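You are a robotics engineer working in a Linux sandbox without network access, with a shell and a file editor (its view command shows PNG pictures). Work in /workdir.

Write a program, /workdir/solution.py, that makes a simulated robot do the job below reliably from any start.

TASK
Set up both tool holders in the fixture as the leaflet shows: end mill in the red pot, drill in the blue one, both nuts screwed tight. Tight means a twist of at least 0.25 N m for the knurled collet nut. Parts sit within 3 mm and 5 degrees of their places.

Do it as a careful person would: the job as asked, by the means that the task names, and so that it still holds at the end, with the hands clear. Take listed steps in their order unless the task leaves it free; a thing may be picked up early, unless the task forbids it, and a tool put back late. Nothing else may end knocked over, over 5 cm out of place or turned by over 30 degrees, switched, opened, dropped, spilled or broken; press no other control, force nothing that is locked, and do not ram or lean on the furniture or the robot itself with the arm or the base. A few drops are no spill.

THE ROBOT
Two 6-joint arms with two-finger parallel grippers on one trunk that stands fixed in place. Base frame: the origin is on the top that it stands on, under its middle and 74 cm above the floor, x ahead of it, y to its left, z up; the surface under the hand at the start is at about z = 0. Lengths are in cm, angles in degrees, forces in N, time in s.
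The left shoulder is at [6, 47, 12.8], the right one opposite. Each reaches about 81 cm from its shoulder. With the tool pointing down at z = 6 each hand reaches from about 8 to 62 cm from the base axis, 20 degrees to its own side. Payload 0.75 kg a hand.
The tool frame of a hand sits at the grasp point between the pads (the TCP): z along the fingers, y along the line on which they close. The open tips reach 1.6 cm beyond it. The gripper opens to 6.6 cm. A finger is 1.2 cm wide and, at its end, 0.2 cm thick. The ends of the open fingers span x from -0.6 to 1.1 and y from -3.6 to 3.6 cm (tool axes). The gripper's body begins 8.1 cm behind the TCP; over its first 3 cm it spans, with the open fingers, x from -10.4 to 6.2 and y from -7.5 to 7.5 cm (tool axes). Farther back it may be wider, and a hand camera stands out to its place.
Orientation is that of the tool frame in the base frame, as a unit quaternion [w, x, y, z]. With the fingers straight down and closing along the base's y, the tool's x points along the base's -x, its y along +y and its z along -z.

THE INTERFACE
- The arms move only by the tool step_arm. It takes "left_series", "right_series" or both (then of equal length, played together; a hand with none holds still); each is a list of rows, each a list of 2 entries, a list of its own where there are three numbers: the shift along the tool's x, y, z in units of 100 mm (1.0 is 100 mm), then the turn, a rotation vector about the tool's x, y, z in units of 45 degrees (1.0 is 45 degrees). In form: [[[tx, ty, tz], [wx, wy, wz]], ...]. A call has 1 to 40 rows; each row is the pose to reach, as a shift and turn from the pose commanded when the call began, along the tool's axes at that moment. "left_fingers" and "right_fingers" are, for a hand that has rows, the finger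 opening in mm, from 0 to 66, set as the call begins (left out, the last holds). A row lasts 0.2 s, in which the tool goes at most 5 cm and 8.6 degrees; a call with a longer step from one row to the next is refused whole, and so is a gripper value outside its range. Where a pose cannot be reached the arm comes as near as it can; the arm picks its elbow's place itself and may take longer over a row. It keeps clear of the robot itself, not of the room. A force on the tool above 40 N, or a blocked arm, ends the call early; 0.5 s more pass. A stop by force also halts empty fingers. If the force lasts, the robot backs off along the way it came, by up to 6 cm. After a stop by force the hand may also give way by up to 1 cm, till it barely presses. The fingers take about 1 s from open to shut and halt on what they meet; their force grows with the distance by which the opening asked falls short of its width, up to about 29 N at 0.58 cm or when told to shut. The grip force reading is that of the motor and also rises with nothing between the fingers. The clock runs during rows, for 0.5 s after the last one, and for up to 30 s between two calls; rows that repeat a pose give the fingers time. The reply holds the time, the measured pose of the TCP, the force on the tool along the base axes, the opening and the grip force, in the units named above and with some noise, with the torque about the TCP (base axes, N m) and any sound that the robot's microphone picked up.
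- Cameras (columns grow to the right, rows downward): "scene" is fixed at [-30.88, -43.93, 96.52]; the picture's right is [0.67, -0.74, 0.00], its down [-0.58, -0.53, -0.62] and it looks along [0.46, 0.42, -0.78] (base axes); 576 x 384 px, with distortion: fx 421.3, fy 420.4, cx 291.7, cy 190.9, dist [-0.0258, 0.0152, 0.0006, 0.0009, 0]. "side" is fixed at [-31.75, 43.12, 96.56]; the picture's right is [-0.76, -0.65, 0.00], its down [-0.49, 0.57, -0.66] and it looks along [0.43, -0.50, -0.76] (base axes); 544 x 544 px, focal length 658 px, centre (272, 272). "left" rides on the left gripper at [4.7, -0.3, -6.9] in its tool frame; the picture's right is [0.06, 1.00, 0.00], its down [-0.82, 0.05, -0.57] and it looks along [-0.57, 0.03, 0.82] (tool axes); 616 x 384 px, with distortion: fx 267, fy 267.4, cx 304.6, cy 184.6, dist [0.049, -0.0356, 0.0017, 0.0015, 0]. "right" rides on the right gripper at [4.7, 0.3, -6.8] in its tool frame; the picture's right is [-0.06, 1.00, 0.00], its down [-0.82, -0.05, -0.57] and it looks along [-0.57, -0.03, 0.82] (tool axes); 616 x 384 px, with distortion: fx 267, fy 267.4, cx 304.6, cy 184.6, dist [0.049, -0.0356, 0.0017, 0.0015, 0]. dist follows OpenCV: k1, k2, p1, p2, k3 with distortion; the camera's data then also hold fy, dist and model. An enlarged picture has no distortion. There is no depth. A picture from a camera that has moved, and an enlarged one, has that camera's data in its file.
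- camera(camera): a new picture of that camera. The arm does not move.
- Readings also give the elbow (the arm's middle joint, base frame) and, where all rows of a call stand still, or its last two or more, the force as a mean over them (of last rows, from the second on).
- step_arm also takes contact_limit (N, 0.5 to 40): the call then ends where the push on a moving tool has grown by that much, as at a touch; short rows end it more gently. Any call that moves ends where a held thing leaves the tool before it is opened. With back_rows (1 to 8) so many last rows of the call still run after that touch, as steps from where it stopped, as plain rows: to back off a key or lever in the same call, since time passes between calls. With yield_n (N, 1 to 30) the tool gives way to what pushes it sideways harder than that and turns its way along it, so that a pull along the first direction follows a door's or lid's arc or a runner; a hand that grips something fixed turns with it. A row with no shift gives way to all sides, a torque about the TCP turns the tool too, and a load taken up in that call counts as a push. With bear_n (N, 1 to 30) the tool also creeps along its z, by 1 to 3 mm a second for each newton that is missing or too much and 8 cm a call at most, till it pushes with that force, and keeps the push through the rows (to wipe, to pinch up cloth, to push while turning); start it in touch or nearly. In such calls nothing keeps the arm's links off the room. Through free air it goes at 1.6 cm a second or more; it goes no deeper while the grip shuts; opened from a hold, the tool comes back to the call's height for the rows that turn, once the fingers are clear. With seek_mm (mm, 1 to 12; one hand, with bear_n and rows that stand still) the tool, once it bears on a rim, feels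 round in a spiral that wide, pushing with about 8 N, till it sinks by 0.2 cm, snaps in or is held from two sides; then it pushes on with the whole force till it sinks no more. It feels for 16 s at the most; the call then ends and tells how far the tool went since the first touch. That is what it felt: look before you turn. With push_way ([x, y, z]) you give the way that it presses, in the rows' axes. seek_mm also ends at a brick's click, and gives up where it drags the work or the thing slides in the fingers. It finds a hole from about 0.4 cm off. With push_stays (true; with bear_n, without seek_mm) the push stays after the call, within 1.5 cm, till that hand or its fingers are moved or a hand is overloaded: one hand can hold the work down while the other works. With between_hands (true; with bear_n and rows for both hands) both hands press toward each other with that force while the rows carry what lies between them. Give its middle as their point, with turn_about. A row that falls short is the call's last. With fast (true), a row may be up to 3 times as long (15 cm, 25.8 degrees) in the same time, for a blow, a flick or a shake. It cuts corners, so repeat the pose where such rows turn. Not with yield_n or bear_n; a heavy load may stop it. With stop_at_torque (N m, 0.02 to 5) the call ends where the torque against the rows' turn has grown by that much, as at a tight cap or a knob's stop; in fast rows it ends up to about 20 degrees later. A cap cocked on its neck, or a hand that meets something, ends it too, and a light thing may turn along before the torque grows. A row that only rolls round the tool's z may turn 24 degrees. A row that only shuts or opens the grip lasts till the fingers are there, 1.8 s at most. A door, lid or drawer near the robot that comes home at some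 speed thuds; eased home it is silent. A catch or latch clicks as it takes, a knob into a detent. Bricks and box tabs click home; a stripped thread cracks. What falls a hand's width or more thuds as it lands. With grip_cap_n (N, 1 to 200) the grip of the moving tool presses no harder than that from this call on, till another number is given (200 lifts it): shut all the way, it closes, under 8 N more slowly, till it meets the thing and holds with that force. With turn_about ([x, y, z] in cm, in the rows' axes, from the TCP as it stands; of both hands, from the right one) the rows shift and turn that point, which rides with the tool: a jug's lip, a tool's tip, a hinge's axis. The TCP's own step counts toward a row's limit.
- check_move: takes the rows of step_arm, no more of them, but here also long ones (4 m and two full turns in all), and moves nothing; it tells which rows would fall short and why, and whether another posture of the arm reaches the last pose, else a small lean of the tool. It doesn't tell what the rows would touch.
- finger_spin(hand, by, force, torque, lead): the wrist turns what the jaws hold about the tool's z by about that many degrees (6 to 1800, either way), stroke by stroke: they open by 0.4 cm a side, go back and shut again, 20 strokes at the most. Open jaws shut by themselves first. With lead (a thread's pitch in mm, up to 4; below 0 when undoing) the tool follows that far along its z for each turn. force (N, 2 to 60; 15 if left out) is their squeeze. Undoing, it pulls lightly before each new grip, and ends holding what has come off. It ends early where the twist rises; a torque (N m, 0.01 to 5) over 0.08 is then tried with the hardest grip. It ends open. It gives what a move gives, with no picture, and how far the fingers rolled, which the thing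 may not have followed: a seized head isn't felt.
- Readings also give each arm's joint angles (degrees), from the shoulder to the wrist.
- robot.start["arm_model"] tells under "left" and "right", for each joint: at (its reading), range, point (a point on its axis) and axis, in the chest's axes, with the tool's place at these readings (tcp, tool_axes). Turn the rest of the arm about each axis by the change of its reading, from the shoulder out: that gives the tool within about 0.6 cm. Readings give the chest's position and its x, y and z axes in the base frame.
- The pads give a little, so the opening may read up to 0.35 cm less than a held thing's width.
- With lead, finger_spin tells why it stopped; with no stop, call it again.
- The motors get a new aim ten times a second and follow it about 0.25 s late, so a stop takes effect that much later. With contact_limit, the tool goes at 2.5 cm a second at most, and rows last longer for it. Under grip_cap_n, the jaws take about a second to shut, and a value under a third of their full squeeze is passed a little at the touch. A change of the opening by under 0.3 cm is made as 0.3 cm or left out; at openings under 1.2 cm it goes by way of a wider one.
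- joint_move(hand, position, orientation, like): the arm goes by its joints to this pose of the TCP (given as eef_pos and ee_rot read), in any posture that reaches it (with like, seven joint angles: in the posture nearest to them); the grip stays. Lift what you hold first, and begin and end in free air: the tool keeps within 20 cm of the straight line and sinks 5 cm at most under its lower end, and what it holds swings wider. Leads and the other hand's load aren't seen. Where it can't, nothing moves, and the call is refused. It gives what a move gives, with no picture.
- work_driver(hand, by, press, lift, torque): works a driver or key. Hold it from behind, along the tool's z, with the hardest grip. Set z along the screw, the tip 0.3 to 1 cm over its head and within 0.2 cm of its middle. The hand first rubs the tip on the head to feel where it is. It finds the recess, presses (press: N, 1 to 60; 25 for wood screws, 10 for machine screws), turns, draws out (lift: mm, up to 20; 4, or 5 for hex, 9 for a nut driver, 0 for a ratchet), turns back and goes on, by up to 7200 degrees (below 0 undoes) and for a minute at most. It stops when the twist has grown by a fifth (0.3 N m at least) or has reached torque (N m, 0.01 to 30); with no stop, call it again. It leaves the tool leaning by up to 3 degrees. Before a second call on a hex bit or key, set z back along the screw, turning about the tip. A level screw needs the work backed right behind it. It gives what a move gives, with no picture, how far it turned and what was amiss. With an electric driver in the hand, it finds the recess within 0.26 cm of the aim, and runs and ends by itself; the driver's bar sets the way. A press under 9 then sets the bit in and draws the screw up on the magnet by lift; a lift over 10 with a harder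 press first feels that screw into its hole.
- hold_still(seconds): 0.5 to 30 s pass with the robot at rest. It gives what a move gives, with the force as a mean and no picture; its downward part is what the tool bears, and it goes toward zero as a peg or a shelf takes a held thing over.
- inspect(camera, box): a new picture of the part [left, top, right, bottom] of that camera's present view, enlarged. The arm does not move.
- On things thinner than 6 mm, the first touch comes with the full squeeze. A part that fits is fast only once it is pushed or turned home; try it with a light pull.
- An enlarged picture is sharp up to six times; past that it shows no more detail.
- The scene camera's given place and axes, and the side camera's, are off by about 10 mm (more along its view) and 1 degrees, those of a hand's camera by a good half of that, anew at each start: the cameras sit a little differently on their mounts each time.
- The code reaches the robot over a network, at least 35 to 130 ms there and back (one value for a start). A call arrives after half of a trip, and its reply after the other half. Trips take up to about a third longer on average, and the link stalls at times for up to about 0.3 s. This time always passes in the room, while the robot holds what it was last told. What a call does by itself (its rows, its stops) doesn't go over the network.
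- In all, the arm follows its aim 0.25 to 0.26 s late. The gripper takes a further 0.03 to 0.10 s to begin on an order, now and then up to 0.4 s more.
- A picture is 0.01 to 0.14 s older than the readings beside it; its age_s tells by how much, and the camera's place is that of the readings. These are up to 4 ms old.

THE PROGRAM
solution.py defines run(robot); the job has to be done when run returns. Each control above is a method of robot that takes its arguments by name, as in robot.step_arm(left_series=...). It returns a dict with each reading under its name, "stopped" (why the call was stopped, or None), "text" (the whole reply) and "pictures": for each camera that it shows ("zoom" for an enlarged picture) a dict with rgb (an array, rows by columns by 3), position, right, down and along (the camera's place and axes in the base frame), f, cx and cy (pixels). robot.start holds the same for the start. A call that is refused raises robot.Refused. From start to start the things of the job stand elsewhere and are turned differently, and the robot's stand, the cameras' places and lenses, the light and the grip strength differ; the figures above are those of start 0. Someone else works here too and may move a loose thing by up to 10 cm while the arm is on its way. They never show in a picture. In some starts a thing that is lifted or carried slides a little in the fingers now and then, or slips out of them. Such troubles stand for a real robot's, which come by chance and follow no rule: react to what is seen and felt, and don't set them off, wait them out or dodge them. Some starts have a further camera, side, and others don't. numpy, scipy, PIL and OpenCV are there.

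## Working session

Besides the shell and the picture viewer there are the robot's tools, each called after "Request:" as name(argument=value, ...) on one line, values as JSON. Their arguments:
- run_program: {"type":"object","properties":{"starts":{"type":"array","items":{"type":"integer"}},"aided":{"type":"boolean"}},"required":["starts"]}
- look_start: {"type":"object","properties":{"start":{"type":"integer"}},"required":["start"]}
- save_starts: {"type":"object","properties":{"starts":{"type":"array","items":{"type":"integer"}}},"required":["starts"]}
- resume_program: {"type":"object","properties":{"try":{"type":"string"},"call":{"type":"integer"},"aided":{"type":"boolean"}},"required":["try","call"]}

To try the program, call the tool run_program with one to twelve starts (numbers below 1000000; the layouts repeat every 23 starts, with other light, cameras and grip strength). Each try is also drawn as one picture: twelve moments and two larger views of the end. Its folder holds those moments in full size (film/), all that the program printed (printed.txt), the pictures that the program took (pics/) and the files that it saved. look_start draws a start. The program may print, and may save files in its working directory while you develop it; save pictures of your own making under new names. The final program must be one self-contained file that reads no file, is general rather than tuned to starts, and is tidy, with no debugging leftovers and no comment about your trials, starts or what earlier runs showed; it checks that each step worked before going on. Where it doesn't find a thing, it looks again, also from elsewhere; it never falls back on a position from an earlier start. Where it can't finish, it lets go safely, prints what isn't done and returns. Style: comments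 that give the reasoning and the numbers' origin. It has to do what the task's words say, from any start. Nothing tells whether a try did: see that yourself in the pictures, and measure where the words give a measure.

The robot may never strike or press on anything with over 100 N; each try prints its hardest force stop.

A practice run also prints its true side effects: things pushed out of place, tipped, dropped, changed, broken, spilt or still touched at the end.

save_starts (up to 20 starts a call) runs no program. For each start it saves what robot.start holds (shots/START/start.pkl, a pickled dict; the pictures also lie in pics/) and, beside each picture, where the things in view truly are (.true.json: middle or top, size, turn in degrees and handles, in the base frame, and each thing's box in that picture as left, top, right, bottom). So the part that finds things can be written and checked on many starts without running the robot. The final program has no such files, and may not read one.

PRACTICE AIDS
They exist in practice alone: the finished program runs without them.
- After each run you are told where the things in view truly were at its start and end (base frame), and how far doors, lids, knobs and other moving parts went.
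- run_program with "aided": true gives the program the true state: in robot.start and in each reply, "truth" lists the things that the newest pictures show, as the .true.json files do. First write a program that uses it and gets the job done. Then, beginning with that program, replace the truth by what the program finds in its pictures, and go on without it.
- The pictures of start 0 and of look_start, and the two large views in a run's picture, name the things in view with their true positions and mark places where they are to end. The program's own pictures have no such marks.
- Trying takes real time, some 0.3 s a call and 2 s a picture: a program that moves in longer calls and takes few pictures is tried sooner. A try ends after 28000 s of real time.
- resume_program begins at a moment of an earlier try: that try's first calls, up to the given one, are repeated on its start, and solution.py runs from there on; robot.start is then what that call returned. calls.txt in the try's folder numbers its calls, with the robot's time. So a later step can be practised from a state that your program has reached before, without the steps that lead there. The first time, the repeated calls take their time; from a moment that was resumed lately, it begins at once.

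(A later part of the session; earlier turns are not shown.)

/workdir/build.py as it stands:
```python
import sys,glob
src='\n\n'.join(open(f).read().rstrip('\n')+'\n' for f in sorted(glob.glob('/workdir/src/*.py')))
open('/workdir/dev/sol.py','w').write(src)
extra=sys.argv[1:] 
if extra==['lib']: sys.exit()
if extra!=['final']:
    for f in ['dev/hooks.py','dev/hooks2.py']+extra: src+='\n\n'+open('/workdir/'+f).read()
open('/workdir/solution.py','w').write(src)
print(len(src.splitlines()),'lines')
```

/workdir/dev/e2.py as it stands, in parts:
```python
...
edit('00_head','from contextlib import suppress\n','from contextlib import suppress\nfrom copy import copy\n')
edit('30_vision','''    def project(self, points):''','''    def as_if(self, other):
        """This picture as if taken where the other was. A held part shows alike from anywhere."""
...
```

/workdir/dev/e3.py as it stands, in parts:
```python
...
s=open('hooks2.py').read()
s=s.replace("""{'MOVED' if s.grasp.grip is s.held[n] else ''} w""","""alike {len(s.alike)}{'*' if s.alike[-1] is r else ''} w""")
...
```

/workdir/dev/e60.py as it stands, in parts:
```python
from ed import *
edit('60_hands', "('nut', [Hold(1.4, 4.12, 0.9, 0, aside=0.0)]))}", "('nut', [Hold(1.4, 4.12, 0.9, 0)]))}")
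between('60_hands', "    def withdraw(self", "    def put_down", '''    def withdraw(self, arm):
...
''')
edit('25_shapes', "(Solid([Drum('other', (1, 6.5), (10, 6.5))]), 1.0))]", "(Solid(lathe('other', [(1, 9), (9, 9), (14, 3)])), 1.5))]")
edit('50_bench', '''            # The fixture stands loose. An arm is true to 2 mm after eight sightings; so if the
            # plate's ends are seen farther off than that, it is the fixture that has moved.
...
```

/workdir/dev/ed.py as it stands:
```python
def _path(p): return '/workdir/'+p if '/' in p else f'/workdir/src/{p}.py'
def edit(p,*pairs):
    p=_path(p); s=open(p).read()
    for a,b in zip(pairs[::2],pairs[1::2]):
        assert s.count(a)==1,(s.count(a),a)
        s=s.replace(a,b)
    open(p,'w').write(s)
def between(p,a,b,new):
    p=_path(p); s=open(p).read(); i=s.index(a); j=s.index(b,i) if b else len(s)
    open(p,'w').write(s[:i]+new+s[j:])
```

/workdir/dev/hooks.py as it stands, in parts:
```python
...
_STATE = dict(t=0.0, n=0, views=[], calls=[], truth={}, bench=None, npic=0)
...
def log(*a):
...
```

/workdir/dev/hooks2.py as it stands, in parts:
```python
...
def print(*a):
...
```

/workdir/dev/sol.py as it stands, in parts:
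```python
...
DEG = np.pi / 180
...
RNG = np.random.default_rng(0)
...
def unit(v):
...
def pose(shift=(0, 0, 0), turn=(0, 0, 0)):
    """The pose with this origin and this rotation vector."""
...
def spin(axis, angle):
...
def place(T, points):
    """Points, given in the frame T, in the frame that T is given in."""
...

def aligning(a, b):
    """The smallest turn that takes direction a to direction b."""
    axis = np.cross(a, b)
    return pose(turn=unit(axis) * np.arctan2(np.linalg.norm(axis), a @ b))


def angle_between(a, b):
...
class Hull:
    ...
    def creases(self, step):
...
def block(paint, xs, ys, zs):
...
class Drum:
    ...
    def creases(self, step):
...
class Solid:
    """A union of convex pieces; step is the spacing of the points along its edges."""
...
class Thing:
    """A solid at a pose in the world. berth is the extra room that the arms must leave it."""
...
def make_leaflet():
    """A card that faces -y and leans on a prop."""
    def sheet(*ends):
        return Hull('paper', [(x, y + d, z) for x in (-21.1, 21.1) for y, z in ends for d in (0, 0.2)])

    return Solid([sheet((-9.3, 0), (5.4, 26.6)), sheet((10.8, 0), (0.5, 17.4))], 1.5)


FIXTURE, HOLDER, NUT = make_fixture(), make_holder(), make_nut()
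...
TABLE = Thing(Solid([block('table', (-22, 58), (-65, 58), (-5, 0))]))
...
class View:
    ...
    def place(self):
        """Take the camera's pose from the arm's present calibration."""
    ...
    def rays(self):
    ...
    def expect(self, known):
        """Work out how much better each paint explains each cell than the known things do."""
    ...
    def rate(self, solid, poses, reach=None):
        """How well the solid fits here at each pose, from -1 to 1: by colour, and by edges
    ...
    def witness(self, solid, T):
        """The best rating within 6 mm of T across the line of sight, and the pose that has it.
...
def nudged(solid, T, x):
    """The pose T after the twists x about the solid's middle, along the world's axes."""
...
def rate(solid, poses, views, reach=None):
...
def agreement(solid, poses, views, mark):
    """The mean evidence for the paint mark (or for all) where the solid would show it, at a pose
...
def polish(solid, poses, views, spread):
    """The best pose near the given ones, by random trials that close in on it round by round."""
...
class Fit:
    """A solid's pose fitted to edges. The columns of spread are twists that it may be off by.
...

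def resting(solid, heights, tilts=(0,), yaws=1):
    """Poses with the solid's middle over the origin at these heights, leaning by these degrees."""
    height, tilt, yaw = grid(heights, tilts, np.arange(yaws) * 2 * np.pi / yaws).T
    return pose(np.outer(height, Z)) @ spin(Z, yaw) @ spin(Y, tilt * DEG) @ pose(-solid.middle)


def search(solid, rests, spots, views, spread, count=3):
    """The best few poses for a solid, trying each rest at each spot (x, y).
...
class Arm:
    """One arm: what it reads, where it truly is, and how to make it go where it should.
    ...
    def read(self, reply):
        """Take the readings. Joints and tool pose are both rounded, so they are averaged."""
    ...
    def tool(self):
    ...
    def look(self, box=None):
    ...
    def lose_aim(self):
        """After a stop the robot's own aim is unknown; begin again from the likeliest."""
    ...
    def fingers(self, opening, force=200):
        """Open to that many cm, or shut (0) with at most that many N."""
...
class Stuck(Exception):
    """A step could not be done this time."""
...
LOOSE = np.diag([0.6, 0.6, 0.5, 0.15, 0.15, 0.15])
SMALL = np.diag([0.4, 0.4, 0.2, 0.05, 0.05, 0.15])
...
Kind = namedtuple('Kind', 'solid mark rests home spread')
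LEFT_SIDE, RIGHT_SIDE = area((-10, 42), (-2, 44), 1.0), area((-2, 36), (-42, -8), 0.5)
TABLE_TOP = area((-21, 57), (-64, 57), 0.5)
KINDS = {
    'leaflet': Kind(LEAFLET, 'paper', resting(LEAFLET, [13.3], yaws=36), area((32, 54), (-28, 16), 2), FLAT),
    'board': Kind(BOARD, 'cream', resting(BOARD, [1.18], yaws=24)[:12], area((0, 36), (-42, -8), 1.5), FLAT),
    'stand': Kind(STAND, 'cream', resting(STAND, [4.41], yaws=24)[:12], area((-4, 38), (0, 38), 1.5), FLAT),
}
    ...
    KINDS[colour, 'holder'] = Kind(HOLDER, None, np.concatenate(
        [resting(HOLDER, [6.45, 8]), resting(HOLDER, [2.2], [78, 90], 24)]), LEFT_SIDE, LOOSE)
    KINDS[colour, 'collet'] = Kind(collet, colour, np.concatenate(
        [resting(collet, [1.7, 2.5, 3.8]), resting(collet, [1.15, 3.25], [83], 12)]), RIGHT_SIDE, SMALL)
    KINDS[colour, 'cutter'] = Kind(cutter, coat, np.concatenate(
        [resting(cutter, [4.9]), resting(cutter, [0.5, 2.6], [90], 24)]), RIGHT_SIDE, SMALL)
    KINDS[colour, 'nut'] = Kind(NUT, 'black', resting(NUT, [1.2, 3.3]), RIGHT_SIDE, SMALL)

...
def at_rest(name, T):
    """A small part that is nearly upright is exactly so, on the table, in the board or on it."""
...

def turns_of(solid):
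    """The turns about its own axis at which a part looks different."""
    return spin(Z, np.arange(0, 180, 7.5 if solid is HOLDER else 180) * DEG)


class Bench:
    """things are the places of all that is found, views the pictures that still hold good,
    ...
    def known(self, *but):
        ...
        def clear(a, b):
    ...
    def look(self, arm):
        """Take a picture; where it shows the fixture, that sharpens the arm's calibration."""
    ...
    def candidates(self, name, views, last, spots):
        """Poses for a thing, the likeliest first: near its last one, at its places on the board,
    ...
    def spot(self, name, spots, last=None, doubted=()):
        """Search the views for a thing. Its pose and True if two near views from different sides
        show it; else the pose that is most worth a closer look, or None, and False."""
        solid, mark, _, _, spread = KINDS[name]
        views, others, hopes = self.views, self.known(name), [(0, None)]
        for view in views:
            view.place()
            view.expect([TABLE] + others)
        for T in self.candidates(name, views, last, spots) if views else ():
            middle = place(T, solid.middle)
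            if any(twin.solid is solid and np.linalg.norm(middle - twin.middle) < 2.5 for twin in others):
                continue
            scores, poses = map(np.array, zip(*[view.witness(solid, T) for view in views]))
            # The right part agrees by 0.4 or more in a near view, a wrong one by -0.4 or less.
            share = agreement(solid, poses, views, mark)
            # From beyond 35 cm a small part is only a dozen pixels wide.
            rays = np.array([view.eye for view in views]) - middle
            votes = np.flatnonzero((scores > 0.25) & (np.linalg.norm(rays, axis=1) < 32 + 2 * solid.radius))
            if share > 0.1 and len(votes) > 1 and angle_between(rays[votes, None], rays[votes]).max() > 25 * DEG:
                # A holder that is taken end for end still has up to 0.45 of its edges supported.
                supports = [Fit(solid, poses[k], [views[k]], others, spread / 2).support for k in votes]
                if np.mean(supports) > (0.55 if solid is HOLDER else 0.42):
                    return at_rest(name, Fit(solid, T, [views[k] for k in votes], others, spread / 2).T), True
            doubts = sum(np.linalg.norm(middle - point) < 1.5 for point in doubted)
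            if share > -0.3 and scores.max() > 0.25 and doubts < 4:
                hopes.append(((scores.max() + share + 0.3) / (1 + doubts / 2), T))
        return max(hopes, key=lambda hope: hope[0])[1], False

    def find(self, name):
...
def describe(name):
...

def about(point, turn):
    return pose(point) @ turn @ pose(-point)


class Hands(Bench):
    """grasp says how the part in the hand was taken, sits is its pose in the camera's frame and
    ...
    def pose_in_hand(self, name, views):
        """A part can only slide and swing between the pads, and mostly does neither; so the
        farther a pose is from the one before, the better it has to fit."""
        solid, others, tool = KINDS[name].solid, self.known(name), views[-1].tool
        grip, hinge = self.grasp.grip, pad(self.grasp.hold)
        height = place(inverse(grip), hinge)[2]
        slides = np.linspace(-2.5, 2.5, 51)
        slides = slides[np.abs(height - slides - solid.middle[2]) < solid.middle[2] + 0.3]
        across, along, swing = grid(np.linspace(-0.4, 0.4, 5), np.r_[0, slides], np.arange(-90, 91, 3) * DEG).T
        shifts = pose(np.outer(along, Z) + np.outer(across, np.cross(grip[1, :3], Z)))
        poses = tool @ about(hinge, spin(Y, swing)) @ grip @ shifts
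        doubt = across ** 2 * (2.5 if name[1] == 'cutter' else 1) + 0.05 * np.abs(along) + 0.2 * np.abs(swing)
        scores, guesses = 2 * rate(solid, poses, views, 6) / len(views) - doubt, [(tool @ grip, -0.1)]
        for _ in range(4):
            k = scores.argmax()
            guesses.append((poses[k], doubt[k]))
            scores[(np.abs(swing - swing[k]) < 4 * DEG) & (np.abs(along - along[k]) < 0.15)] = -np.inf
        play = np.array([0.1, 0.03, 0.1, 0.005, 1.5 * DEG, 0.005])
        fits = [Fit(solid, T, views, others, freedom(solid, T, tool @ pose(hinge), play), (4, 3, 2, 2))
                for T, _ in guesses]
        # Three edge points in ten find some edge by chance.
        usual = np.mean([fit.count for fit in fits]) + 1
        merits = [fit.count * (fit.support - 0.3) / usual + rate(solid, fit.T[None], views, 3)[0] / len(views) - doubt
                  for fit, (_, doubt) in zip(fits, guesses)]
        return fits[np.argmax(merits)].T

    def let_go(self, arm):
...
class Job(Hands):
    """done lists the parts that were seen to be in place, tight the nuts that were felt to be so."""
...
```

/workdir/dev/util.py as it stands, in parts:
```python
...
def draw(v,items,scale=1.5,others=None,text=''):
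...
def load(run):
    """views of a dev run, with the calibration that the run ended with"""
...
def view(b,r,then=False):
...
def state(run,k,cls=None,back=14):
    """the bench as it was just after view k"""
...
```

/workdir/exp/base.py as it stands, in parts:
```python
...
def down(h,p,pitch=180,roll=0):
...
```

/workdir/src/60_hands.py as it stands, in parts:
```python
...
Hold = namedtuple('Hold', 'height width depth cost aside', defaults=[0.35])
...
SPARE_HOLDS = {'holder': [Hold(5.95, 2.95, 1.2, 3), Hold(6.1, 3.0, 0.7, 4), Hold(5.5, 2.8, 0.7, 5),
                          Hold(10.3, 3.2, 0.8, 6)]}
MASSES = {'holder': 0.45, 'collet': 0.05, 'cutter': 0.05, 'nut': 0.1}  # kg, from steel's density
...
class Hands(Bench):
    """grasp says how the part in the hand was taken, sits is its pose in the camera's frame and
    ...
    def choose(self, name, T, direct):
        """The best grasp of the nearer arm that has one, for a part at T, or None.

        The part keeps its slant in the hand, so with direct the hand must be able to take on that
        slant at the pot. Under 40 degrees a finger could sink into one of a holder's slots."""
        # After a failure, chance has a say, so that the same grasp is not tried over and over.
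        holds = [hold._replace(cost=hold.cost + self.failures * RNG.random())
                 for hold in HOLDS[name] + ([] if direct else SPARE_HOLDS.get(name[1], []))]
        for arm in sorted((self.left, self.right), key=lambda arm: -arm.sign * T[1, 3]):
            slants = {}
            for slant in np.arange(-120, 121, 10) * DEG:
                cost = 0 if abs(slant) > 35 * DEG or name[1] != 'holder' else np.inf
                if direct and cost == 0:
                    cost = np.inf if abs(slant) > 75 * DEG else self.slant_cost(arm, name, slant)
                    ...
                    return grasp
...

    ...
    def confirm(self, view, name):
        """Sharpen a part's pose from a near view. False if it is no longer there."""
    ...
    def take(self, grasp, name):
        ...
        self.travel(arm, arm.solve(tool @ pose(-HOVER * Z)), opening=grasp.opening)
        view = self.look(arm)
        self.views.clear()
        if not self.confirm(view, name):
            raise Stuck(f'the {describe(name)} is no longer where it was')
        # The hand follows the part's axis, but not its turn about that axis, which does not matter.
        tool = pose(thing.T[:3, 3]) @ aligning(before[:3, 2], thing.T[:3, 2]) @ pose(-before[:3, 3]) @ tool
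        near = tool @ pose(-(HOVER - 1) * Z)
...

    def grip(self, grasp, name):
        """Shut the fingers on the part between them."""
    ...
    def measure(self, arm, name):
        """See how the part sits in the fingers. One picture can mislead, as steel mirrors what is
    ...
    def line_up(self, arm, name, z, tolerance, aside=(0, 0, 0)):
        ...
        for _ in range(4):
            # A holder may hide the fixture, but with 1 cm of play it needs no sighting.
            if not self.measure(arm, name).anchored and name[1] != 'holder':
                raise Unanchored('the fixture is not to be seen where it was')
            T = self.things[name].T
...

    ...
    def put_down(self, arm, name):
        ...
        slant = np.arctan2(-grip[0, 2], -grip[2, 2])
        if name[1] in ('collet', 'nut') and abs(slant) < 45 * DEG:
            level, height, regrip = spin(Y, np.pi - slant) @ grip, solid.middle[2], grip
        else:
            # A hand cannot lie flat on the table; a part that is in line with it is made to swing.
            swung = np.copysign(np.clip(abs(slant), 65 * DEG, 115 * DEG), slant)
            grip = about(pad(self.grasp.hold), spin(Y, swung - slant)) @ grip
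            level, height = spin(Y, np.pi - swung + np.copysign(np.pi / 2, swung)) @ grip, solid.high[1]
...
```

```bash
cd /workdir/dev && cat > e61.py <<'EOF'
from ed import *
edit('30_vision', '''def resting(solid, heights''', '''def likeliest(solid, fits, views, doubts):
    """The fit that explains the most edges and colours, less the doubt that goes with each.
    Three edge points in ten find some edge by chance."""
    usual = np.mean([fit.count for fit in fits]) + 1
    colours = rate(solid, np.array([fit.T for fit in fits]), views, 3) / len(views)
    return fits[np.argmax([fit.count * (fit.support - 0.3) / usual for fit in fits] + colours - doubts)]


def overturned(solid, T):
    return T @ about(solid.middle, spin(X, np.pi))


def sunk(solid, T):
    """How far the solid at T would reach below the table top."""
    return -place(T, solid.creases[:, :3])[:, 2].min()


def tumble(solid, T, views, others, spread):
    """The best fit near T, whichever way up the solid is: a part that has fallen may lie anyhow.
    Most parts are as the first guess has them, so any other pose has to fit clearly better."""
    wild = np.diag([0.15 * solid.radius] * 3 + [0.7] * 3)
    guesses = [T] + [polish(solid, nudged(solid, T, RNG.normal(size=(40, 6)) @ wild), views, wild)[0] for _ in range(3)]
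    guesses += [overturned(solid, guess) for guess in guesses]
    guesses[1:] = [polish(solid, guess @ turns_of(solid), views, spread)[0] for guess in guesses[1:]]
    fits = [Fit(solid, guess, views, others, spread / 2) for guess in guesses]
    doubts = [0.1 * (fit.T[:3, 2] @ T[:3, 2] < 0.95) + max(sunk(solid, fit.T) - 0.5, 0) for fit in fits]
    return likeliest(solid, fits, views, doubts).T


def turns_of(solid):
    """The turns about its own axis at which a part looks different."""
    return spin(Z, np.arange(0, 180, 7.5 if solid is HOLDER else 180) * DEG)


def resting(solid, heights''')
edit('50_bench', '''def turns_of(solid):
    """The turns about its own axis at which a part looks different."""
    return spin(Z, np.arange(0, 180, 7.5 if solid is HOLDER else 180) * DEG)


''', '')
edit('60_hands', '''def about(point, turn):
    return pose(point) @ turn @ pose(-point)


''', '', '''        # Three edge points in ten find some edge by chance.
        usual = np.mean([fit.count for fit in fits]) + 1
        merits = [fit.count * (fit.support - 0.3) / usual + rate(solid, fit.T[None], views, 3)[0] / len(views) - doubt
                  for fit, (_, doubt) in zip(fits, guesses)]
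        return fits[np.argmax(merits)].T
''', '''        return likeliest(solid, fits, views, [doubt for _, doubt in guesses]).T
''')
edit('10_geom', '''def aligning(a, b):''', '''def about(point, turn):
    return pose(point) @ turn @ pose(-point)


def aligning(a, b):''')
edit('50_bench', '''[resting(HOLDER, [6.45, 8]), resting(HOLDER, [2.2], [78, 90], 24)]), LEFT_SIDE, LOOSE)''',
'''[resting(HOLDER, [6.45, 8], [0, 180]), resting(HOLDER, [2.2], [78, 95], 24),
         resting(HOLDER, [3.2], [65, 90, 115], 24)]), LEFT_SIDE, LOOSE)''',
'''[resting(collet, [1.7, 2.5, 3.8]), resting(collet''', '''[resting(collet, [1.7, 2.5, 3.8], [0, 180]), resting(collet''',
'''[resting(cutter, [4.9]), resting(cutter, [0.5, 2.6], [90], 24)])''', '''[resting(cutter, [4.9], [0, 180]), resting(cutter, [0.5, 2.6], [90], 24),
         resting(cutter, [1.6], [65, 115], 24)])''',
'''Kind(NUT, 'black', resting(NUT, [1.2, 3.3]), RIGHT_SIDE, SMALL)''', '''Kind(NUT, 'black', np.concatenate(
        [resting(NUT, [1.2, 3.3]), resting(NUT, [2.1, 4.1], [90], 8)]), RIGHT_SIDE, SMALL)''')
EOF
python3 e61.py && cd .. && python3 build.py lib && cd dev && cat > t60.py <<'EOF'
# replay of every accepted spot: tumble against the truth
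from util import *
import re
def word(n): return {'holder':'holder','collet':n[0]+' collet','cutter':{'red':'mill','blue':'drill'}[n[0]],'nut':'nut'}[n[1]]
def events(run):
    L=open(f'/workdir/runs/{run}/log.txt').read().split('\n'); views=[]; started=False
    for l in L:
        m=re.search(r'\] look (\d+)',l)
        if m: views=views[-13:]+[int(m.group(1))]
        if re.search(r'\] (confirm|put_down)|slipped out',l): views=[]; started=True
        m=re.search(r"\] find \('(\w+)', '(\w+)'\) \[([^\]]*)\] \[([^\]]*)\] tilt ([\d.]+)",l)
        if m and views: yield (m.group(1),m.group(2)),list(views),np.array(m.group(3).split(),float),np.array(m.group(4).split(),float),started
def setup(run,name,ks,cache={}):
    if run not in cache: cache.clear(); cache[run]=load(run)
    b,R=cache[run]; h=Job(b.left.robot); h.left,h.right=b.left,b.right
    for r in R['views'][2:ks[-1]+1]:
        a=getattr(h,r['side'])
        if 'terms' in r: a.terms,a.mount,a.seat=r['terms'],r['mount'],r['seat']
    r=R['views'][ks[-1]]; nx=R['views'][min(ks[-1]+1,len(R['views'])-1)]
    h.things={n:Thing(FIXTURE if n=='fixture' else KINDS[n].solid,T) for n,T in r['things'].items() if n!=name}
    h.views=[view(h,R['views'][k]) for k in ks]
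    tr=[t for k in ks[::-1] for t in R['views'][k]['truth'] or () if word(name) in t['name']]
    return h,tr
if __name__=='__main__':
  for run in sys.argv[2:]:
    for name,ks,mid,foot,started in events(run):
        if started!=(sys.argv[1]=='late'): continue
        h,tr=setup(run,name,ks); solid,mark,_,_,spread=KINDS[name]
        if not tr: continue
        t=min(tr,key=lambda t:np.linalg.norm(t['centre']-mid))
        T=pose(foot)@aligning(Z,unit(mid-foot)); others=h.known(name)
        for v in h.views: v.place(); v.expect([TABLE]+others)
        if solid is HOLDER: T=(T@turns_of(solid))[rate(solid,T@turns_of(solid),h.views,3).argmax()]
        near=sorted([v for v in h.views if v.witness(solid,T)[0]>0.25],key=lambda v:np.linalg.norm(v.eye-mid))[:3]
        if len(near)<2: continue
        t0=time.time(); out=[]
        for _ in range(2):
            G=tumble(solid,T,near,others,spread); out.append('%3.0f %.1f s%.2f'%(angle_between(G[:3,2],Z)/DEG,np.linalg.norm(place(G,solid.middle)-t['centre']),np.mean([Fit(solid,v.witness(solid,G)[1],[v],others,spread/2).support for v in near])))
        bad=any(abs(float(o.split()[0])-t['tilt'])>12 for o in out)
        print(run,name[0][0]+name[1][:3],ks[-1],'d',[int(np.linalg.norm(v.eye-mid)) for v in near],'true',t['tilt'],'old %.0f %.1f'%(angle_between(T[:3,2],Z)/DEG,np.linalg.norm(mid-t['centre'])),'|',' | '.join(out),'%.1fs'%((time.time()-t0)/2),'BAD' if bad else '',flush=True)
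EOF
(python3 t60.py late 026_start9 026_start10 025_start10 028_start8 028_start11 026_start2 026_start7 > /tmp/a.txt 2>&1 &) ; python3 t60.py early 026_start9 028_start8 028_start11 2>&1 | tail -30; cat /tmp/a.txt
```

```text
026_start9 rhol 9 d [35, 43, 45] true 90 old 90 0.1 |  91 0.1 s0.76 |  91 0.2 s0.76 2.3s 
026_start9 bhol 11 d [27, 29, 66] true 90 old 90 0.2 |  90 0.2 s0.71 |  90 0.1 s0.72 2.2s 
026_start9 rcol 13 d [22, 24, 39] true 0 old 0 0.2 |   0 0.2 s0.62 |   0 0.2 s0.62 1.8s 
026_start9 bcol 13 d [22, 24, 40] true 0 old 0 0.1 |   2 0.2 s0.76 |   5 0.2 s0.76 2.5s 
026_start9 rcut 13 d [28, 29, 31] true 0 old 0 0.1 |   0 0.2 s0.87 |   0 0.2 s0.88 2.0s 
026_start9 bcut 13 d [23, 33, 47] true 0 old 0 0.1 |   1 0.3 s0.89 |   1 0.2 s0.88 1.8s 
026_start9 rnut 13 d [22, 28, 33] true 0 old 0 0.1 |   2 0.2 s0.75 |   1 0.2 s0.76 2.0s 
026_start9 bnut 13 d [27, 28, 31] true 0 old 0 0.1 |   3 0.2 s0.82 |   2 0.1 s0.81 1.8s 
028_start8 rhol 9 d [32, 32, 33] true 0 old 1 0.6 |   2 0.7 s0.62 |   1 0.6 s0.65 2.5s 
028_start8 bhol 10 d [29, 36, 43] true 97 old 97 0.5 |  97 0.4 s0.73 |  97 0.4 s0.68 2.3s 
028_start8 rcol 10 d [30, 33, 33] true 0 old 0 0.7 |   3 0.7 s0.58 |   2 0.6 s0.59 1.7s 
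028_start8 bcol 12 d [21, 22, 53] true 0 old 0 0.6 |   0 0.6 s0.68 |   0 0.6 s0.67 1.9s 
028_start8 rcut 12 d [26, 26, 30] true 0 old 0 0.6 |   1 0.7 s0.85 |   1 0.7 s0.87 1.8s 
028_start8 bcut 12 d [21, 21, 47] true 0 old 0 0.7 |   2 0.7 s0.83 |   1 0.7 s0.82 1.9s 
028_start8 rnut 12 d [28, 30, 34] true 0 old 0 0.7 |   0 0.7 s0.77 |   0 0.7 s0.76 1.8s 
028_start8 bnut 12 d [21, 28, 36] true 0 old 0 0.7 |   1 0.7 s0.71 |   1 0.7 s0.71 1.9s 
028_start11 rhol 9 d [29, 32, 47] true 90 old 90 0.7 |  89 0.7 s0.77 |  89 0.7 s0.76 2.2s 
028_start11 bhol 9 d [29, 30, 31] true 0 old 0 0.9 |   0 0.9 s0.70 |   0 0.9 s0.70 2.2s 
028_start11 rcol 9 d [22, 33, 33] true 0 old 0 0.8 |   1 0.5 s0.55 |   1 0.5 s0.56 1.7s 
028_start11 bcol 11 d [23, 24, 47] true 83 old 82 0.6 |  82 0.7 s0.78 |  82 0.7 s0.78 1.8s 
028_start11 rcut 11 d [31, 34, 35] true 0 old 0 0.7 |   0 0.7 s0.81 |   0 0.7 s0.81 1.7s 
028_start11 bcut 13 d [24, 25, 50] true 0 old 0 0.7 |   1 0.7 s0.83 |   1 0.7 s0.83 1.6s 
028_start11 rnut 13 d [20, 20, 24] true 0 old 0 0.7 |   1 0.6 s0.77 |   1 0.6 s0.77 1.6s 
028_start11 bnut 13 d [19, 23, 27] true 0 old 0 0.7 |   1 0.7 s0.71 |   1 0.7 s0.71 1.7s 
026_start9 bhol 18 d [30, 34] true 90 old 90 0.1 |  90 0.1 s0.69 |  90 0.1 s0.69 1.6s 
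026_start9 rhol 33 d [30, 30] true 90 old 90 0.3 |  91 0.3 s0.78 |  91 0.3 s0.79 1.9s 
026_start9 rhol 38 d [25, 36] true 90 old 89 0.3 |  89 0.3 s0.73 |  89 0.3 s0.74 1.7s 
026_start9 rhol 41 d [28, 34] true 90 old 90 0.4 |  90 0.4 s0.80 |  90 0.4 s0.80 1.6s 
026_start9 rnut 95 d [24, 32] true 0 old 0 0.1 |   0 0.1 s0.87 |   1 0.1 s0.88 1.3s 
026_start9 rnut 99 d [23, 33] true 123 old 0 0.2 | 123 0.1 s0.78 | 123 0.1 s0.79 1.2s 
026_start9 rnut 119 d [22, 33] true 90 old 91 0.1 |  89 0.1 s0.70 |  90 0.1 s0.70 1.5s 
026_start9 rnut 131 d [8, 8, 18] true 180 old 3 0.2 | 177 0.1 s0.70 | 178 0.1 s0.78 1.7s 
026_start10 rhol 17 d [28, 36] true 77 old 75 1.0 |  75 1.0 s0.79 |  75 1.0 s0.79 1.9s 
026_start10 bhol 31 d [26, 34] true 180 old 8 3.1 | 178 2.1 s0.62 | 179 2.3 s0.51 1.6s 
026_start10 bhol 34 d [26, 27] true 180 old 4 3.5 | 178 1.3 s0.70 | 177 2.5 s0.56 2.0s 
026_start10 bhol 49 d [26, 39] true 180 old 6 3.7 | 174 2.5 s0.50 | 176 2.3 s0.51 1.6s 
026_start10 bhol 52 d [23, 33] true 180 old 4 3.7 | 173 2.1 s0.55 | 180 1.3 s0.75 1.7s 
026_start10 bhol 61 d [26, 30, 30] true 180 old 4 3.7 | 170 2.1 s0.44 | 177 2.0 s0.61 2.7s 
026_start10 bhol 76 d [26, 30] true 76 old 75 0.3 |  75 0.3 s0.71 |  75 0.3 s0.76 1.7s 
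025_start10 rhol 32 d [27, 28, 28] true 76 old 75 0.3 |  75 0.3 s0.75 |  75 0.3 s0.75 2.4s 
028_start8 bhol 27 d [28, 29] true 93 old 92 0.6 |  92 0.6 s0.81 |  92 0.6 s0.80 1.6s 
028_start8 bhol 31 d [25, 31] true 90 old 90 0.5 |  90 0.5 s0.71 |  90 0.5 s0.71 1.6s 
028_start11 bhol 28 d [28, 34] true 90 old 90 0.9 |  90 0.9 s0.82 |  90 0.9 s0.84 1.6s 
028_start11 bhol 31 d [28, 36] true 90 old 89 0.9 |  89 0.9 s0.78 |  89 0.9 s0.78 1.8s 
028_start11 bcol 66 d [23, 31] true 0 old 0 0.7 |   4 0.7 s0.64 |   2 0.7 s0.65 1.4s 
026_start7 bcol 37 d [22, 35] true 0 old 0 0.6 |   1 0.6 s0.53 |   1 0.6 s0.53 1.5s 
026_start7 bcol 41 d [20, 25, 35] true 0 old 0 0.4 |   9 0.5 s0.65 |   1 0.4 s0.62 2.0s 
026_start7 bcol 44 d [19, 29] true 0 old 0 0.6 |   8 0.9 s0.67 |   4 0.8 s0.65 1.6s 
026_start7 bcol 47 d [20, 32] true 0 old 0 0.5 |   7 0.6 s0.63 |   5 0.6 s0.63 1.7s 
026_start7 bcol 51 d [23, 24, 37] true 0 old 0 0.5 |   2 0.5 s0.70 |   1 0.5 s0.69 1.8s 
```

```bash
cd /workdir/dev && cat > e62.py <<'EOF'
from ed import *
edit('30_vision', '''    return T @ about(solid.middle, spin(X, np.pi))
''', '''    """The pose end for end, with the bulk of the edges left where they are."""
    return T @ about(solid.creases[:, :3].mean(0), spin(X, np.pi))
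''')
edit('50_bench', '''            if share > 0.1 and len(votes) > 1 and angle_between(rays[votes, None], rays[votes]).max() > 25 * DEG:
                # A holder that is taken end for end still has up to 0.45 of its edges supported.
                supports = [Fit(solid, poses[k], [views[k]], others, spread / 2).support for k in votes]
                if np.mean(supports) > (0.55 if solid is HOLDER else 0.42):
                    return at_rest(name, Fit(solid, T, [views[k] for k in votes], others, spread / 2).T), True
''', '''            if share > 0.1 and len(votes) > 1 and angle_between(rays[votes, None], rays[votes]).max() > 25 * DEG:
                near = [views[k] for k in votes[np.argsort(np.linalg.norm(rays[votes], axis=1))]]
                if not isinstance(name, str):
                    near = near[:4]
                    T = tumble(solid, T, near, others, spread)
                supports = [Fit(solid, view.witness(solid, T)[1], [view], others, spread / 2).support for view in near]
                # A holder that is fitted wrongly may still have half of its edges supported.
                if np.mean(supports) > (0.57 if solid is HOLDER else 0.45) and sunk(solid, T) < 0.9:
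                    return at_rest(name, Fit(solid, T, near, others, spread / 2).T), True
''')
EOF
python3 e62.py && cd .. && python3 build.py lib && cd dev && cat > t61.py <<'EOF'
# replay of spot at every accepted find
from t60 import *
for run in sys.argv[2:]:
    for name,ks,mid,foot,started in events(run):
        if started!=(sys.argv[1]=='late'): continue
        h,tr=setup(run,name,ks); solid=KINDS[name].solid
        if not tr: continue
        t=min(tr,key=lambda t:np.linalg.norm(t['centre']-mid)); t0=time.time()
        region=TABLE_TOP[np.linalg.norm(TABLE_TOP-mid[:2],axis=1)<16] if started else KINDS[name].home
        T,sure=h.spot(name,region)
        if T is None: print(run,name,ks[-1],'NONE'); continue
        m=place(T,solid.middle); t=min(tr,key=lambda t:np.linalg.norm(t['centre']-m))
        e=abs(angle_between(T[:3,2],Z)/DEG-t['tilt']); d=np.linalg.norm(m-t['centre'])
        print(run,name[0][0]+name[1][:3],ks[-1],'sure' if sure else '????','true',t['tilt'],'err %.0f %.1f'%(e,d),'%.1fs'%(time.time()-t0),'BAD' if e>12 or d>1.2 else '',flush=True)
EOF
python3 t61.py late 026_start9 026_start10 025_start10 028_start8 028_start11 026_start2 026_start7 > /tmp/a.txt 2>&1 & python3 t61.py early 026_start9 028_start8 028_start11 028_start1 028_start3 2>&1 | grep -E "BAD|\?\?|NONE|Error"; wait; cat /tmp/a.txt
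```

```text
026_start9 bhol 18 sure true 90 err 0 0.1 4.7s 
026_start9 rhol 33 sure true 90 err 1 0.3 2.6s 
026_start9 rhol 38 sure true 90 err 1 0.3 2.3s 
026_start9 rhol 41 sure true 90 err 0 0.4 2.8s 
026_start9 rnut 95 sure true 0 err 0 0.1 2.1s 
026_start9 rnut 99 sure true 123 err 0 0.1 1.9s 
026_start9 rnut 119 sure true 90 err 1 0.1 3.5s 
026_start9 rnut 131 ???? true 0 err 82 15.5 8.5s BAD
026_start10 rhol 17 sure true 77 err 1 1.0 3.4s 
026_start10 bhol 31 sure true 180 err 0 1.2 2.9s BAD
026_start10 bhol 34 sure true 180 err 0 1.2 2.9s BAD
026_start10 bhol 49 sure true 180 err 0 1.2 12.9s BAD
026_start10 bhol 52 sure true 180 err 0 1.3 3.0s BAD
026_start10 bhol 55 sure true 180 err 0 1.2 4.8s BAD
026_start10 bhol 61 sure true 180 err 0 1.2 7.0s BAD
026_start10 bhol 76 sure true 76 err 1 0.3 3.0s 
025_start10 ('red', 'holder') 32 NONE
028_start8 bhol 27 sure true 93 err 1 0.6 2.5s 
028_start8 bhol 31 sure true 90 err 0 0.5 2.5s 
028_start11 bhol 28 sure true 90 err 0 0.9 3.5s 
028_start11 bhol 31 sure true 90 err 1 0.9 2.5s 
028_start11 bcol 66 sure true 0 err 0 0.7 2.4s 
026_start7 bcol 37 sure true 0 err 0 0.9 3.5s 
026_start7 bcol 41 sure true 0 err 0 0.4 5.0s 
026_start7 bcol 44 sure true 0 err 0 0.6 2.8s 
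026_start7 bcol 47 sure true 0 err 0 0.6 4.0s 
026_start7 bcol 51 sure true 0 err 0 0.5 5.1s 
```

```bash
cd /workdir/dev && cat > t62.py <<'EOF'
from t60 import *
run,K=sys.argv[1],int(sys.argv[2])
for name,ks,mid,foot,started in events(run):
    if ks[-1]!=K: continue
    h,tr=setup(run,name,ks); solid,mark,_,_,spread=KINDS[name]; others=h.known(name)
    print(name,ks,mid,[(t['centre'],t['tilt']) for t in tr[:2]],{k:t.middle for k,t in h.things.items() if k[1]==name[1]})
    for v in h.views: v.place(); v.expect([TABLE]+others)
    region=TABLE_TOP[np.linalg.norm(TABLE_TOP-mid[:2],axis=1)<16]; C=[]
    for T in h.candidates(name,h.views,None,region):
        sc,ps=map(np.array,zip(*[v.witness(solid,T) for v in h.views])); C.append((solid,T))
        print(place(T,solid.middle),round(angle_between(T[:3,2],Z)/DEG),sc,'%.2f'%agreement(solid,ps,h.views,mark))
    ims=[draw(v,C,1.0) for v in h.views[-4:]]; ims+=[ims[0]*0]*(len(ims)%2)
    cv2.imwrite('/tmp/a.png',np.vstack([np.hstack(ims[i:i+2]) for i in range(0,len(ims),2)])); break
EOF
python3 t62.py 026_start9 131; python3 t62.py 025_start10 32
```

```text
('red', 'nut') [121, 122, 123, 124, 125, 126, 127, 128, 129, 130, 131] [12.95  0.48 17.44] [([13.0, -8.5, 15.0], 0), ([13.0, 0.5, 17.2], 180)] {('blue', 'nut'): array([12.95, -8.54, 15.1 ])}
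[ 5.74 -4.67  2.1 ] 90 [0.   0.41 0.18 0.33 0.41 0.16 0.17 0.   0.   0.   0.  ] 0.55
[ 6.49 -4.03  3.99] 94 [ 0.    0.43  0.13  0.45  0.47  0.11  0.16  0.01 -0.02 -0.02  0.  ] 0.53
[ 4.77 -4.01  1.24] 5 [0.   0.39 0.1  0.29 0.34 0.16 0.1  0.   0.   0.   0.  ] 0.56
[ 4.29 -4.53  1.07] 4 [0.   0.34 0.11 0.29 0.37 0.11 0.12 0.   0.   0.   0.  ] 0.52
('red', 'holder') [19, 20, 21, 22, 23, 24, 25, 26, 27, 28, 29, 30, 31, 32] [31.31 32.06  1.89] [([31.5, 32.0, 2.1], 76), ([24.9, 9.9, 2.5], 94)] {('blue', 'holder'): array([24.7 , 10.25,  2.47])}
[37.36 17.97  2.92] 56 [-0.    0.12  0.22  0.01  0.18  0.04 -0.    0.    0.13  0.14 -0.07  0.    0.09  0.13] 0.37
[36.31 17.85  2.75] 56 [ 0.06  0.08  0.13 -0.01  0.2   0.03  0.03  0.    0.09  0.07 -0.05  0.    0.08  0.19] 0.39
[41.34 18.34  2.61] 57 [ 0.06  0.09  0.07  0.03  0.09  0.06 -0.04  0.    0.    0.18 -0.22  0.   -0.01  0.15] 0.31
[39.63 18.48  5.16] 9 [ 0.11  0.02  0.25 -0.05  0.07 -0.07 -0.04  0.   -0.02  0.07 -0.02  0.   -0.02 -0.03] 0.38
```

View /tmp/a.png

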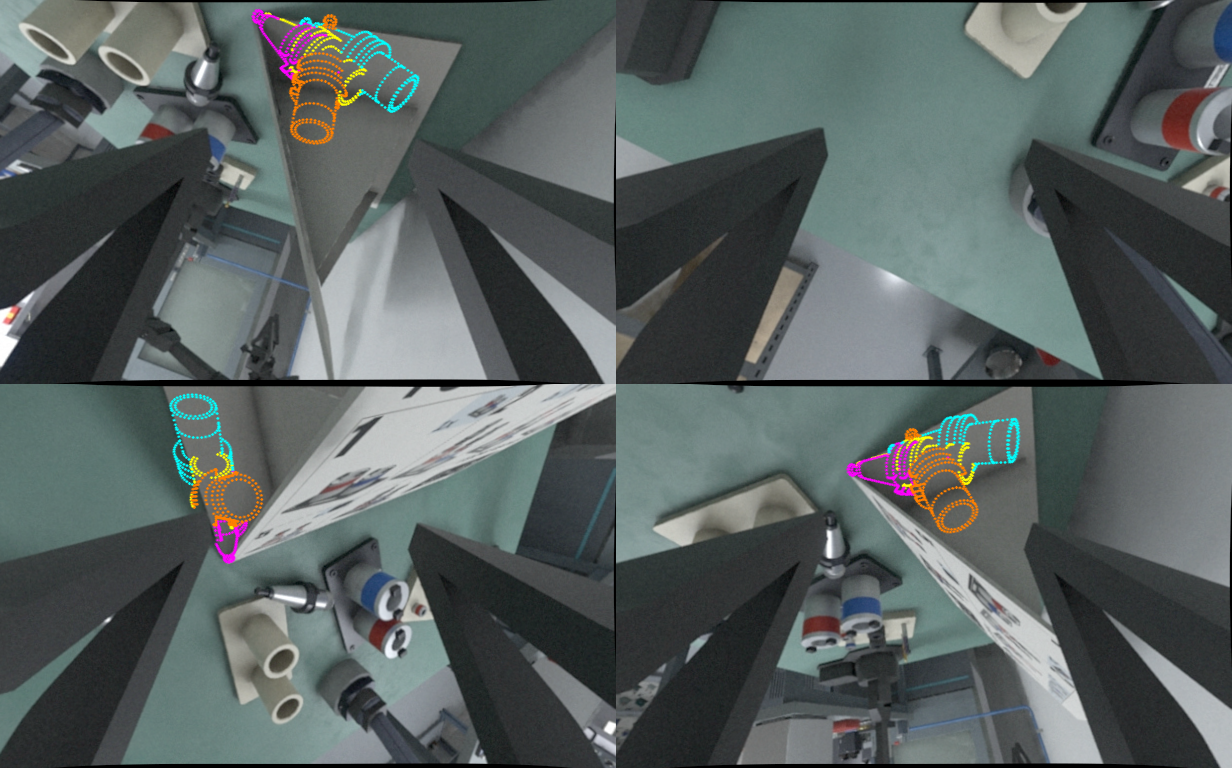

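```bash
cd /workdir/dev && cat > e63.py <<'EOF'
from ed import *
edit('25_shapes', '''    """A card that faces -y and leans on a prop."""''', '''    """A card that faces -y and leans on a prop, with a foot between them."""''',
'''    return Solid([sheet((-9.3, 0), (5.4, 26.6)), sheet((10.8, 0), (0.5, 17.4))], 1.5)''',
'''    return Solid([sheet((-9.3, 0), (5.4, 26.6)), sheet((10.8, 0), (0.5, 17.4)),
                  block('other', (-21.1, 21.1), (-9.1, 10.8), (0, 0.2))], 1.5)''')
edit('60_hands', '''                          Hold(10.3, 3.2, 0.8, 6)]}''', '''                          Hold(10.3, 3.2, 0.8, 6)],
               'collet': [Hold(1.0, 2.17, 0.5, 3)], 'nut': [Hold(0.7, 4.12, 0.7, 3)],
               'cutter': []}''',
'''SPARE_HOLDS.get(name[1], [])''', '''SPARE_HOLDS[name[1]]''',
'''np.arange(-120, 121, 10) * DEG:''', '''np.arange(-140, 141, 10) * DEG:''',
'''        view = self.look(arm)
        self.views.clear()
        if not self.confirm(view, name):
            raise Stuck(f'the {describe(name)} is no longer where it was')
''', '''        self.views.clear()
        if not self.confirm(self.look(arm), name):
            raise Stuck(f'the {describe(name)} is no longer where it was')
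        self.views.clear()
''',
'''            # A holder may hide the fixture, but with 1 cm of play it needs no sighting.
            if not self.measure(arm, name).anchored and name[1] != 'holder':
''', '''            # Part and fingers may hide the fixture; one look from aside then has to do. A holder,
            # with 1 cm of play, does not need even that.
            if not self.measure(arm, name).anchored and name[1] != 'holder' and not self.misses:
''',
'''        if name[1] in ('collet', 'nut') and abs(slant) < 45 * DEG:
''', '''        # Tilted by over 40 degrees, the hand's body would touch the table.
        squat = name[1] in ('collet', 'nut')
        if squat and abs(slant) < 42 * DEG:
''',
'''            # A hand cannot lie flat on the table; a part that is in line with it is made to swing.
            swung = np.copysign(np.clip(abs(slant), 65 * DEG, 115 * DEG), slant)
''', '''            # A long part lets the hand stay steeper, as it swings flat when its end touches down.
            tilt = (40 if squat else 25) * DEG
            swung = np.copysign(np.clip(abs(slant), np.pi / 2 - tilt, np.pi / 2 + tilt), slant)
''')
EOF
python3 e63.py && sed -i "s/'cutter': \[\]}/'cutter': []}/" ../src/60_hands.py && cat > x_chaos.py <<'EOF'
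_STATE.update(limit=2600, roll_truth=False, dropped={})
_send = Arm.send
def _chaos_send(s, aims, opening=None, **o):
    b = _STATE['bench']
    if b.held and _STATE.get('drop_in') is not None and opening is None and len(aims) > 3:
        k = _STATE['drop_in']
        if k < len(aims) - 1:
            _STATE['drop_in'] = None; n = list(b.held)[0]; _STATE['dropped'][n] = _STATE['dropped'].get(n, 0) + 1
            if k: _send(s, aims[:k], **o)
            log('CHAOS drop', n, 'tcp', s.tool[:3, 3])
            _send(s, aims[k:k + 3], min(s.opening + 1.0, 6.6), **o)
            s.fingers(0); s.lose_aim(); s.reply['stopped'] = 'chaos'; return False
        _STATE['drop_in'] -= len(aims)
    return _send(s, aims, opening, **o)
Arm.send = _chaos_send
_take = Hands.take
def _chaos_take(s, g, n):
    rng = _STATE.setdefault('rng', np.random.default_rng(int(abs(s.left.q.sum()) * 1e6)))
    _STATE['drop_in'] = int(rng.integers(5, 48)) if rng.random() < 0.75 / (1 + 2 * _STATE['dropped'].get(n, 0)) else None
    return _take(s, g, n)
Hands.take = _chaos_take
_seat = Job.seat_holder
def _chaos_seat(s, n):
    _STATE['drop_in'] = None; return _seat(s, n)
Job.seat_holder = _chaos_seat
def _no_tighten(s, n): s.tight.append(n)
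Job.tighten = _no_tighten
EOF
cd .. && python3 build.py lib && cd dev && cat > t63.py <<'EOF'
# can an upside-down or lying small part be turned?
from util import *
h,R=state('028_start4',40,Job)
for name,T in [(('red','nut'),pose((20,-40,2.4))@spin(X,np.pi)),(('red','nut'),pose((14,-27,4.45))@spin(X,np.pi)),(('red','collet'),pose((22,-38,3.4))@spin(X,np.pi)),
  (('red','nut'),pose((25,-38,2.06))@spin(X,np.pi/2)),(('red','nut'),pose((25,-38,2.06))@spin(Y,np.pi/2)),(('red','nut'),pose((25,-38,2.06))@spin(Y,-np.pi/2)),(('red','nut'),pose((25,-38,2.06))@spin(X,-np.pi/2)),
  (('red','holder'),pose((25,25,12.9))@spin(X,np.pi)),(('red','cutter'),pose((25,-38,.6))@spin(X,-np.pi/2)),(('blue','cutter'),pose((25,-38,.4))@spin(Y,-np.pi/2))]:
    old=h.things[name].T; h.things[name].T=T; t0=time.time(); o=[]
    for d in (True,False):
        g=h.choose(name,T,d); o.append(None if g is None else (g.arm.side,tuple(g.hold)[:3],round(np.arctan2(-g.grip[0,2],-g.grip[2,2])/DEG)))
        if g is not None: break
    print(name,T[:3,3],round(angle_between(T[:3,2],Z)/DEG),o,'%.1fs'%(time.time()-t0)); h.things[name].T=old
EOF
python3 t63.py; python3 t62.py 025_start10 32 | tail -4;  python3 t45.py 028_start4 028_start8 | cut -c1-200
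```

```text
('red', 'nut') [ 20.  -40.    2.4] 180 [None, ('right', (0.7, 4.12, 0.7), 140)] 1.7s
('red', 'nut') [ 14.   -27.     4.45] 180 [None, ('right', (0.7, 4.12, 0.7), 140)] 2.7s
('red', 'collet') [ 22.  -38.    3.4] 180 [None, None] 2.5s
('red', 'nut') [ 25.   -38.     2.06] 90 [('right', (1.4, 4.12, 0.9), 50)] 1.0s
('red', 'nut') [ 25.   -38.     2.06] 90 [('right', (1.4, 4.12, 0.9), 50)] 1.0s
('red', 'nut') [ 25.   -38.     2.06] 90 [None, ('right', (1.4, 4.12, 0.9), -90)] 1.8s
('red', 'nut') [ 25.   -38.     2.06] 90 [('right', (1.4, 4.12, 0.9), -70)] 0.9s
('red', 'holder') [25.  25.  12.9] 180 [None, ('left', (8.2, 4.6, 1.0), -140)] 1.9s
('red', 'cutter') [ 25.  -38.    0.6] 90 [('right', (3.5, 1.2, 0.1), -70)] 1.3s
('blue', 'cutter') [ 25.  -38.    0.4] 90 [None, ('right', (3.5, 0.8, 0.1), -100)] 2.1s
[31.31 32.06  1.8 ] 75 [0.52 0.57 0.62 0.65 0.05 0.49 0.   0.   0.   0.   0.   0.   0.   0.04] 0.51
[31.36 32.03  1.99] 76 [0.46 0.59 0.56 0.65 0.06 0.47 0.   0.   0.   0.   0.   0.   0.   0.01] 0.51
[33.44 34.33  2.86] 116 [ 0.23  0.41  0.26  0.33 -0.01  0.3   0.    0.    0.    0.    0.    0.    0.    0.  ] 0.48
[33.62 35.07  6.09] 165 [-0.03 -0.18  0.18  0.29  0.   -0.11  0.    0.    0.    0.    0.    0.    0.    0.  ] 0.11
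028_start4 12 rhol S 0.5 0 | bhol S 0.2 1 | rcol S 0.0 0 | bcol S 0.1 0 | rcut S 0.1 0 | bcut S 0.0 0 | rnut S 0.0 0 | bnut S 0.0 0 39s
028_start8 12 rhol S 0.2 0 | bhol S 0.1 0 | rcol S 0.1 0 | bcol S 0.1 0 | rcut S 0.1 0 | bcut S 0.1 0 | rnut S 0.1 0 | bnut S 0.1 0 37s
```

```bash
cd /workdir && sed -i "s/Hold(1.0, 2.17, 0.5, 3)/Hold(1.0, 2.4, 0.5, 3)/" src/60_hands.py && python3 build.py lib && cd dev && python3 t63.py | sed -n 3p; cd .. && python3 build.py dev/x_chaos.py
```

```text
('red', 'collet') [ 22.  -38.    3.4] 180 [None, ('right', (1.0, 2.4, 0.5), 140)] 1.3s
2438 lines
```

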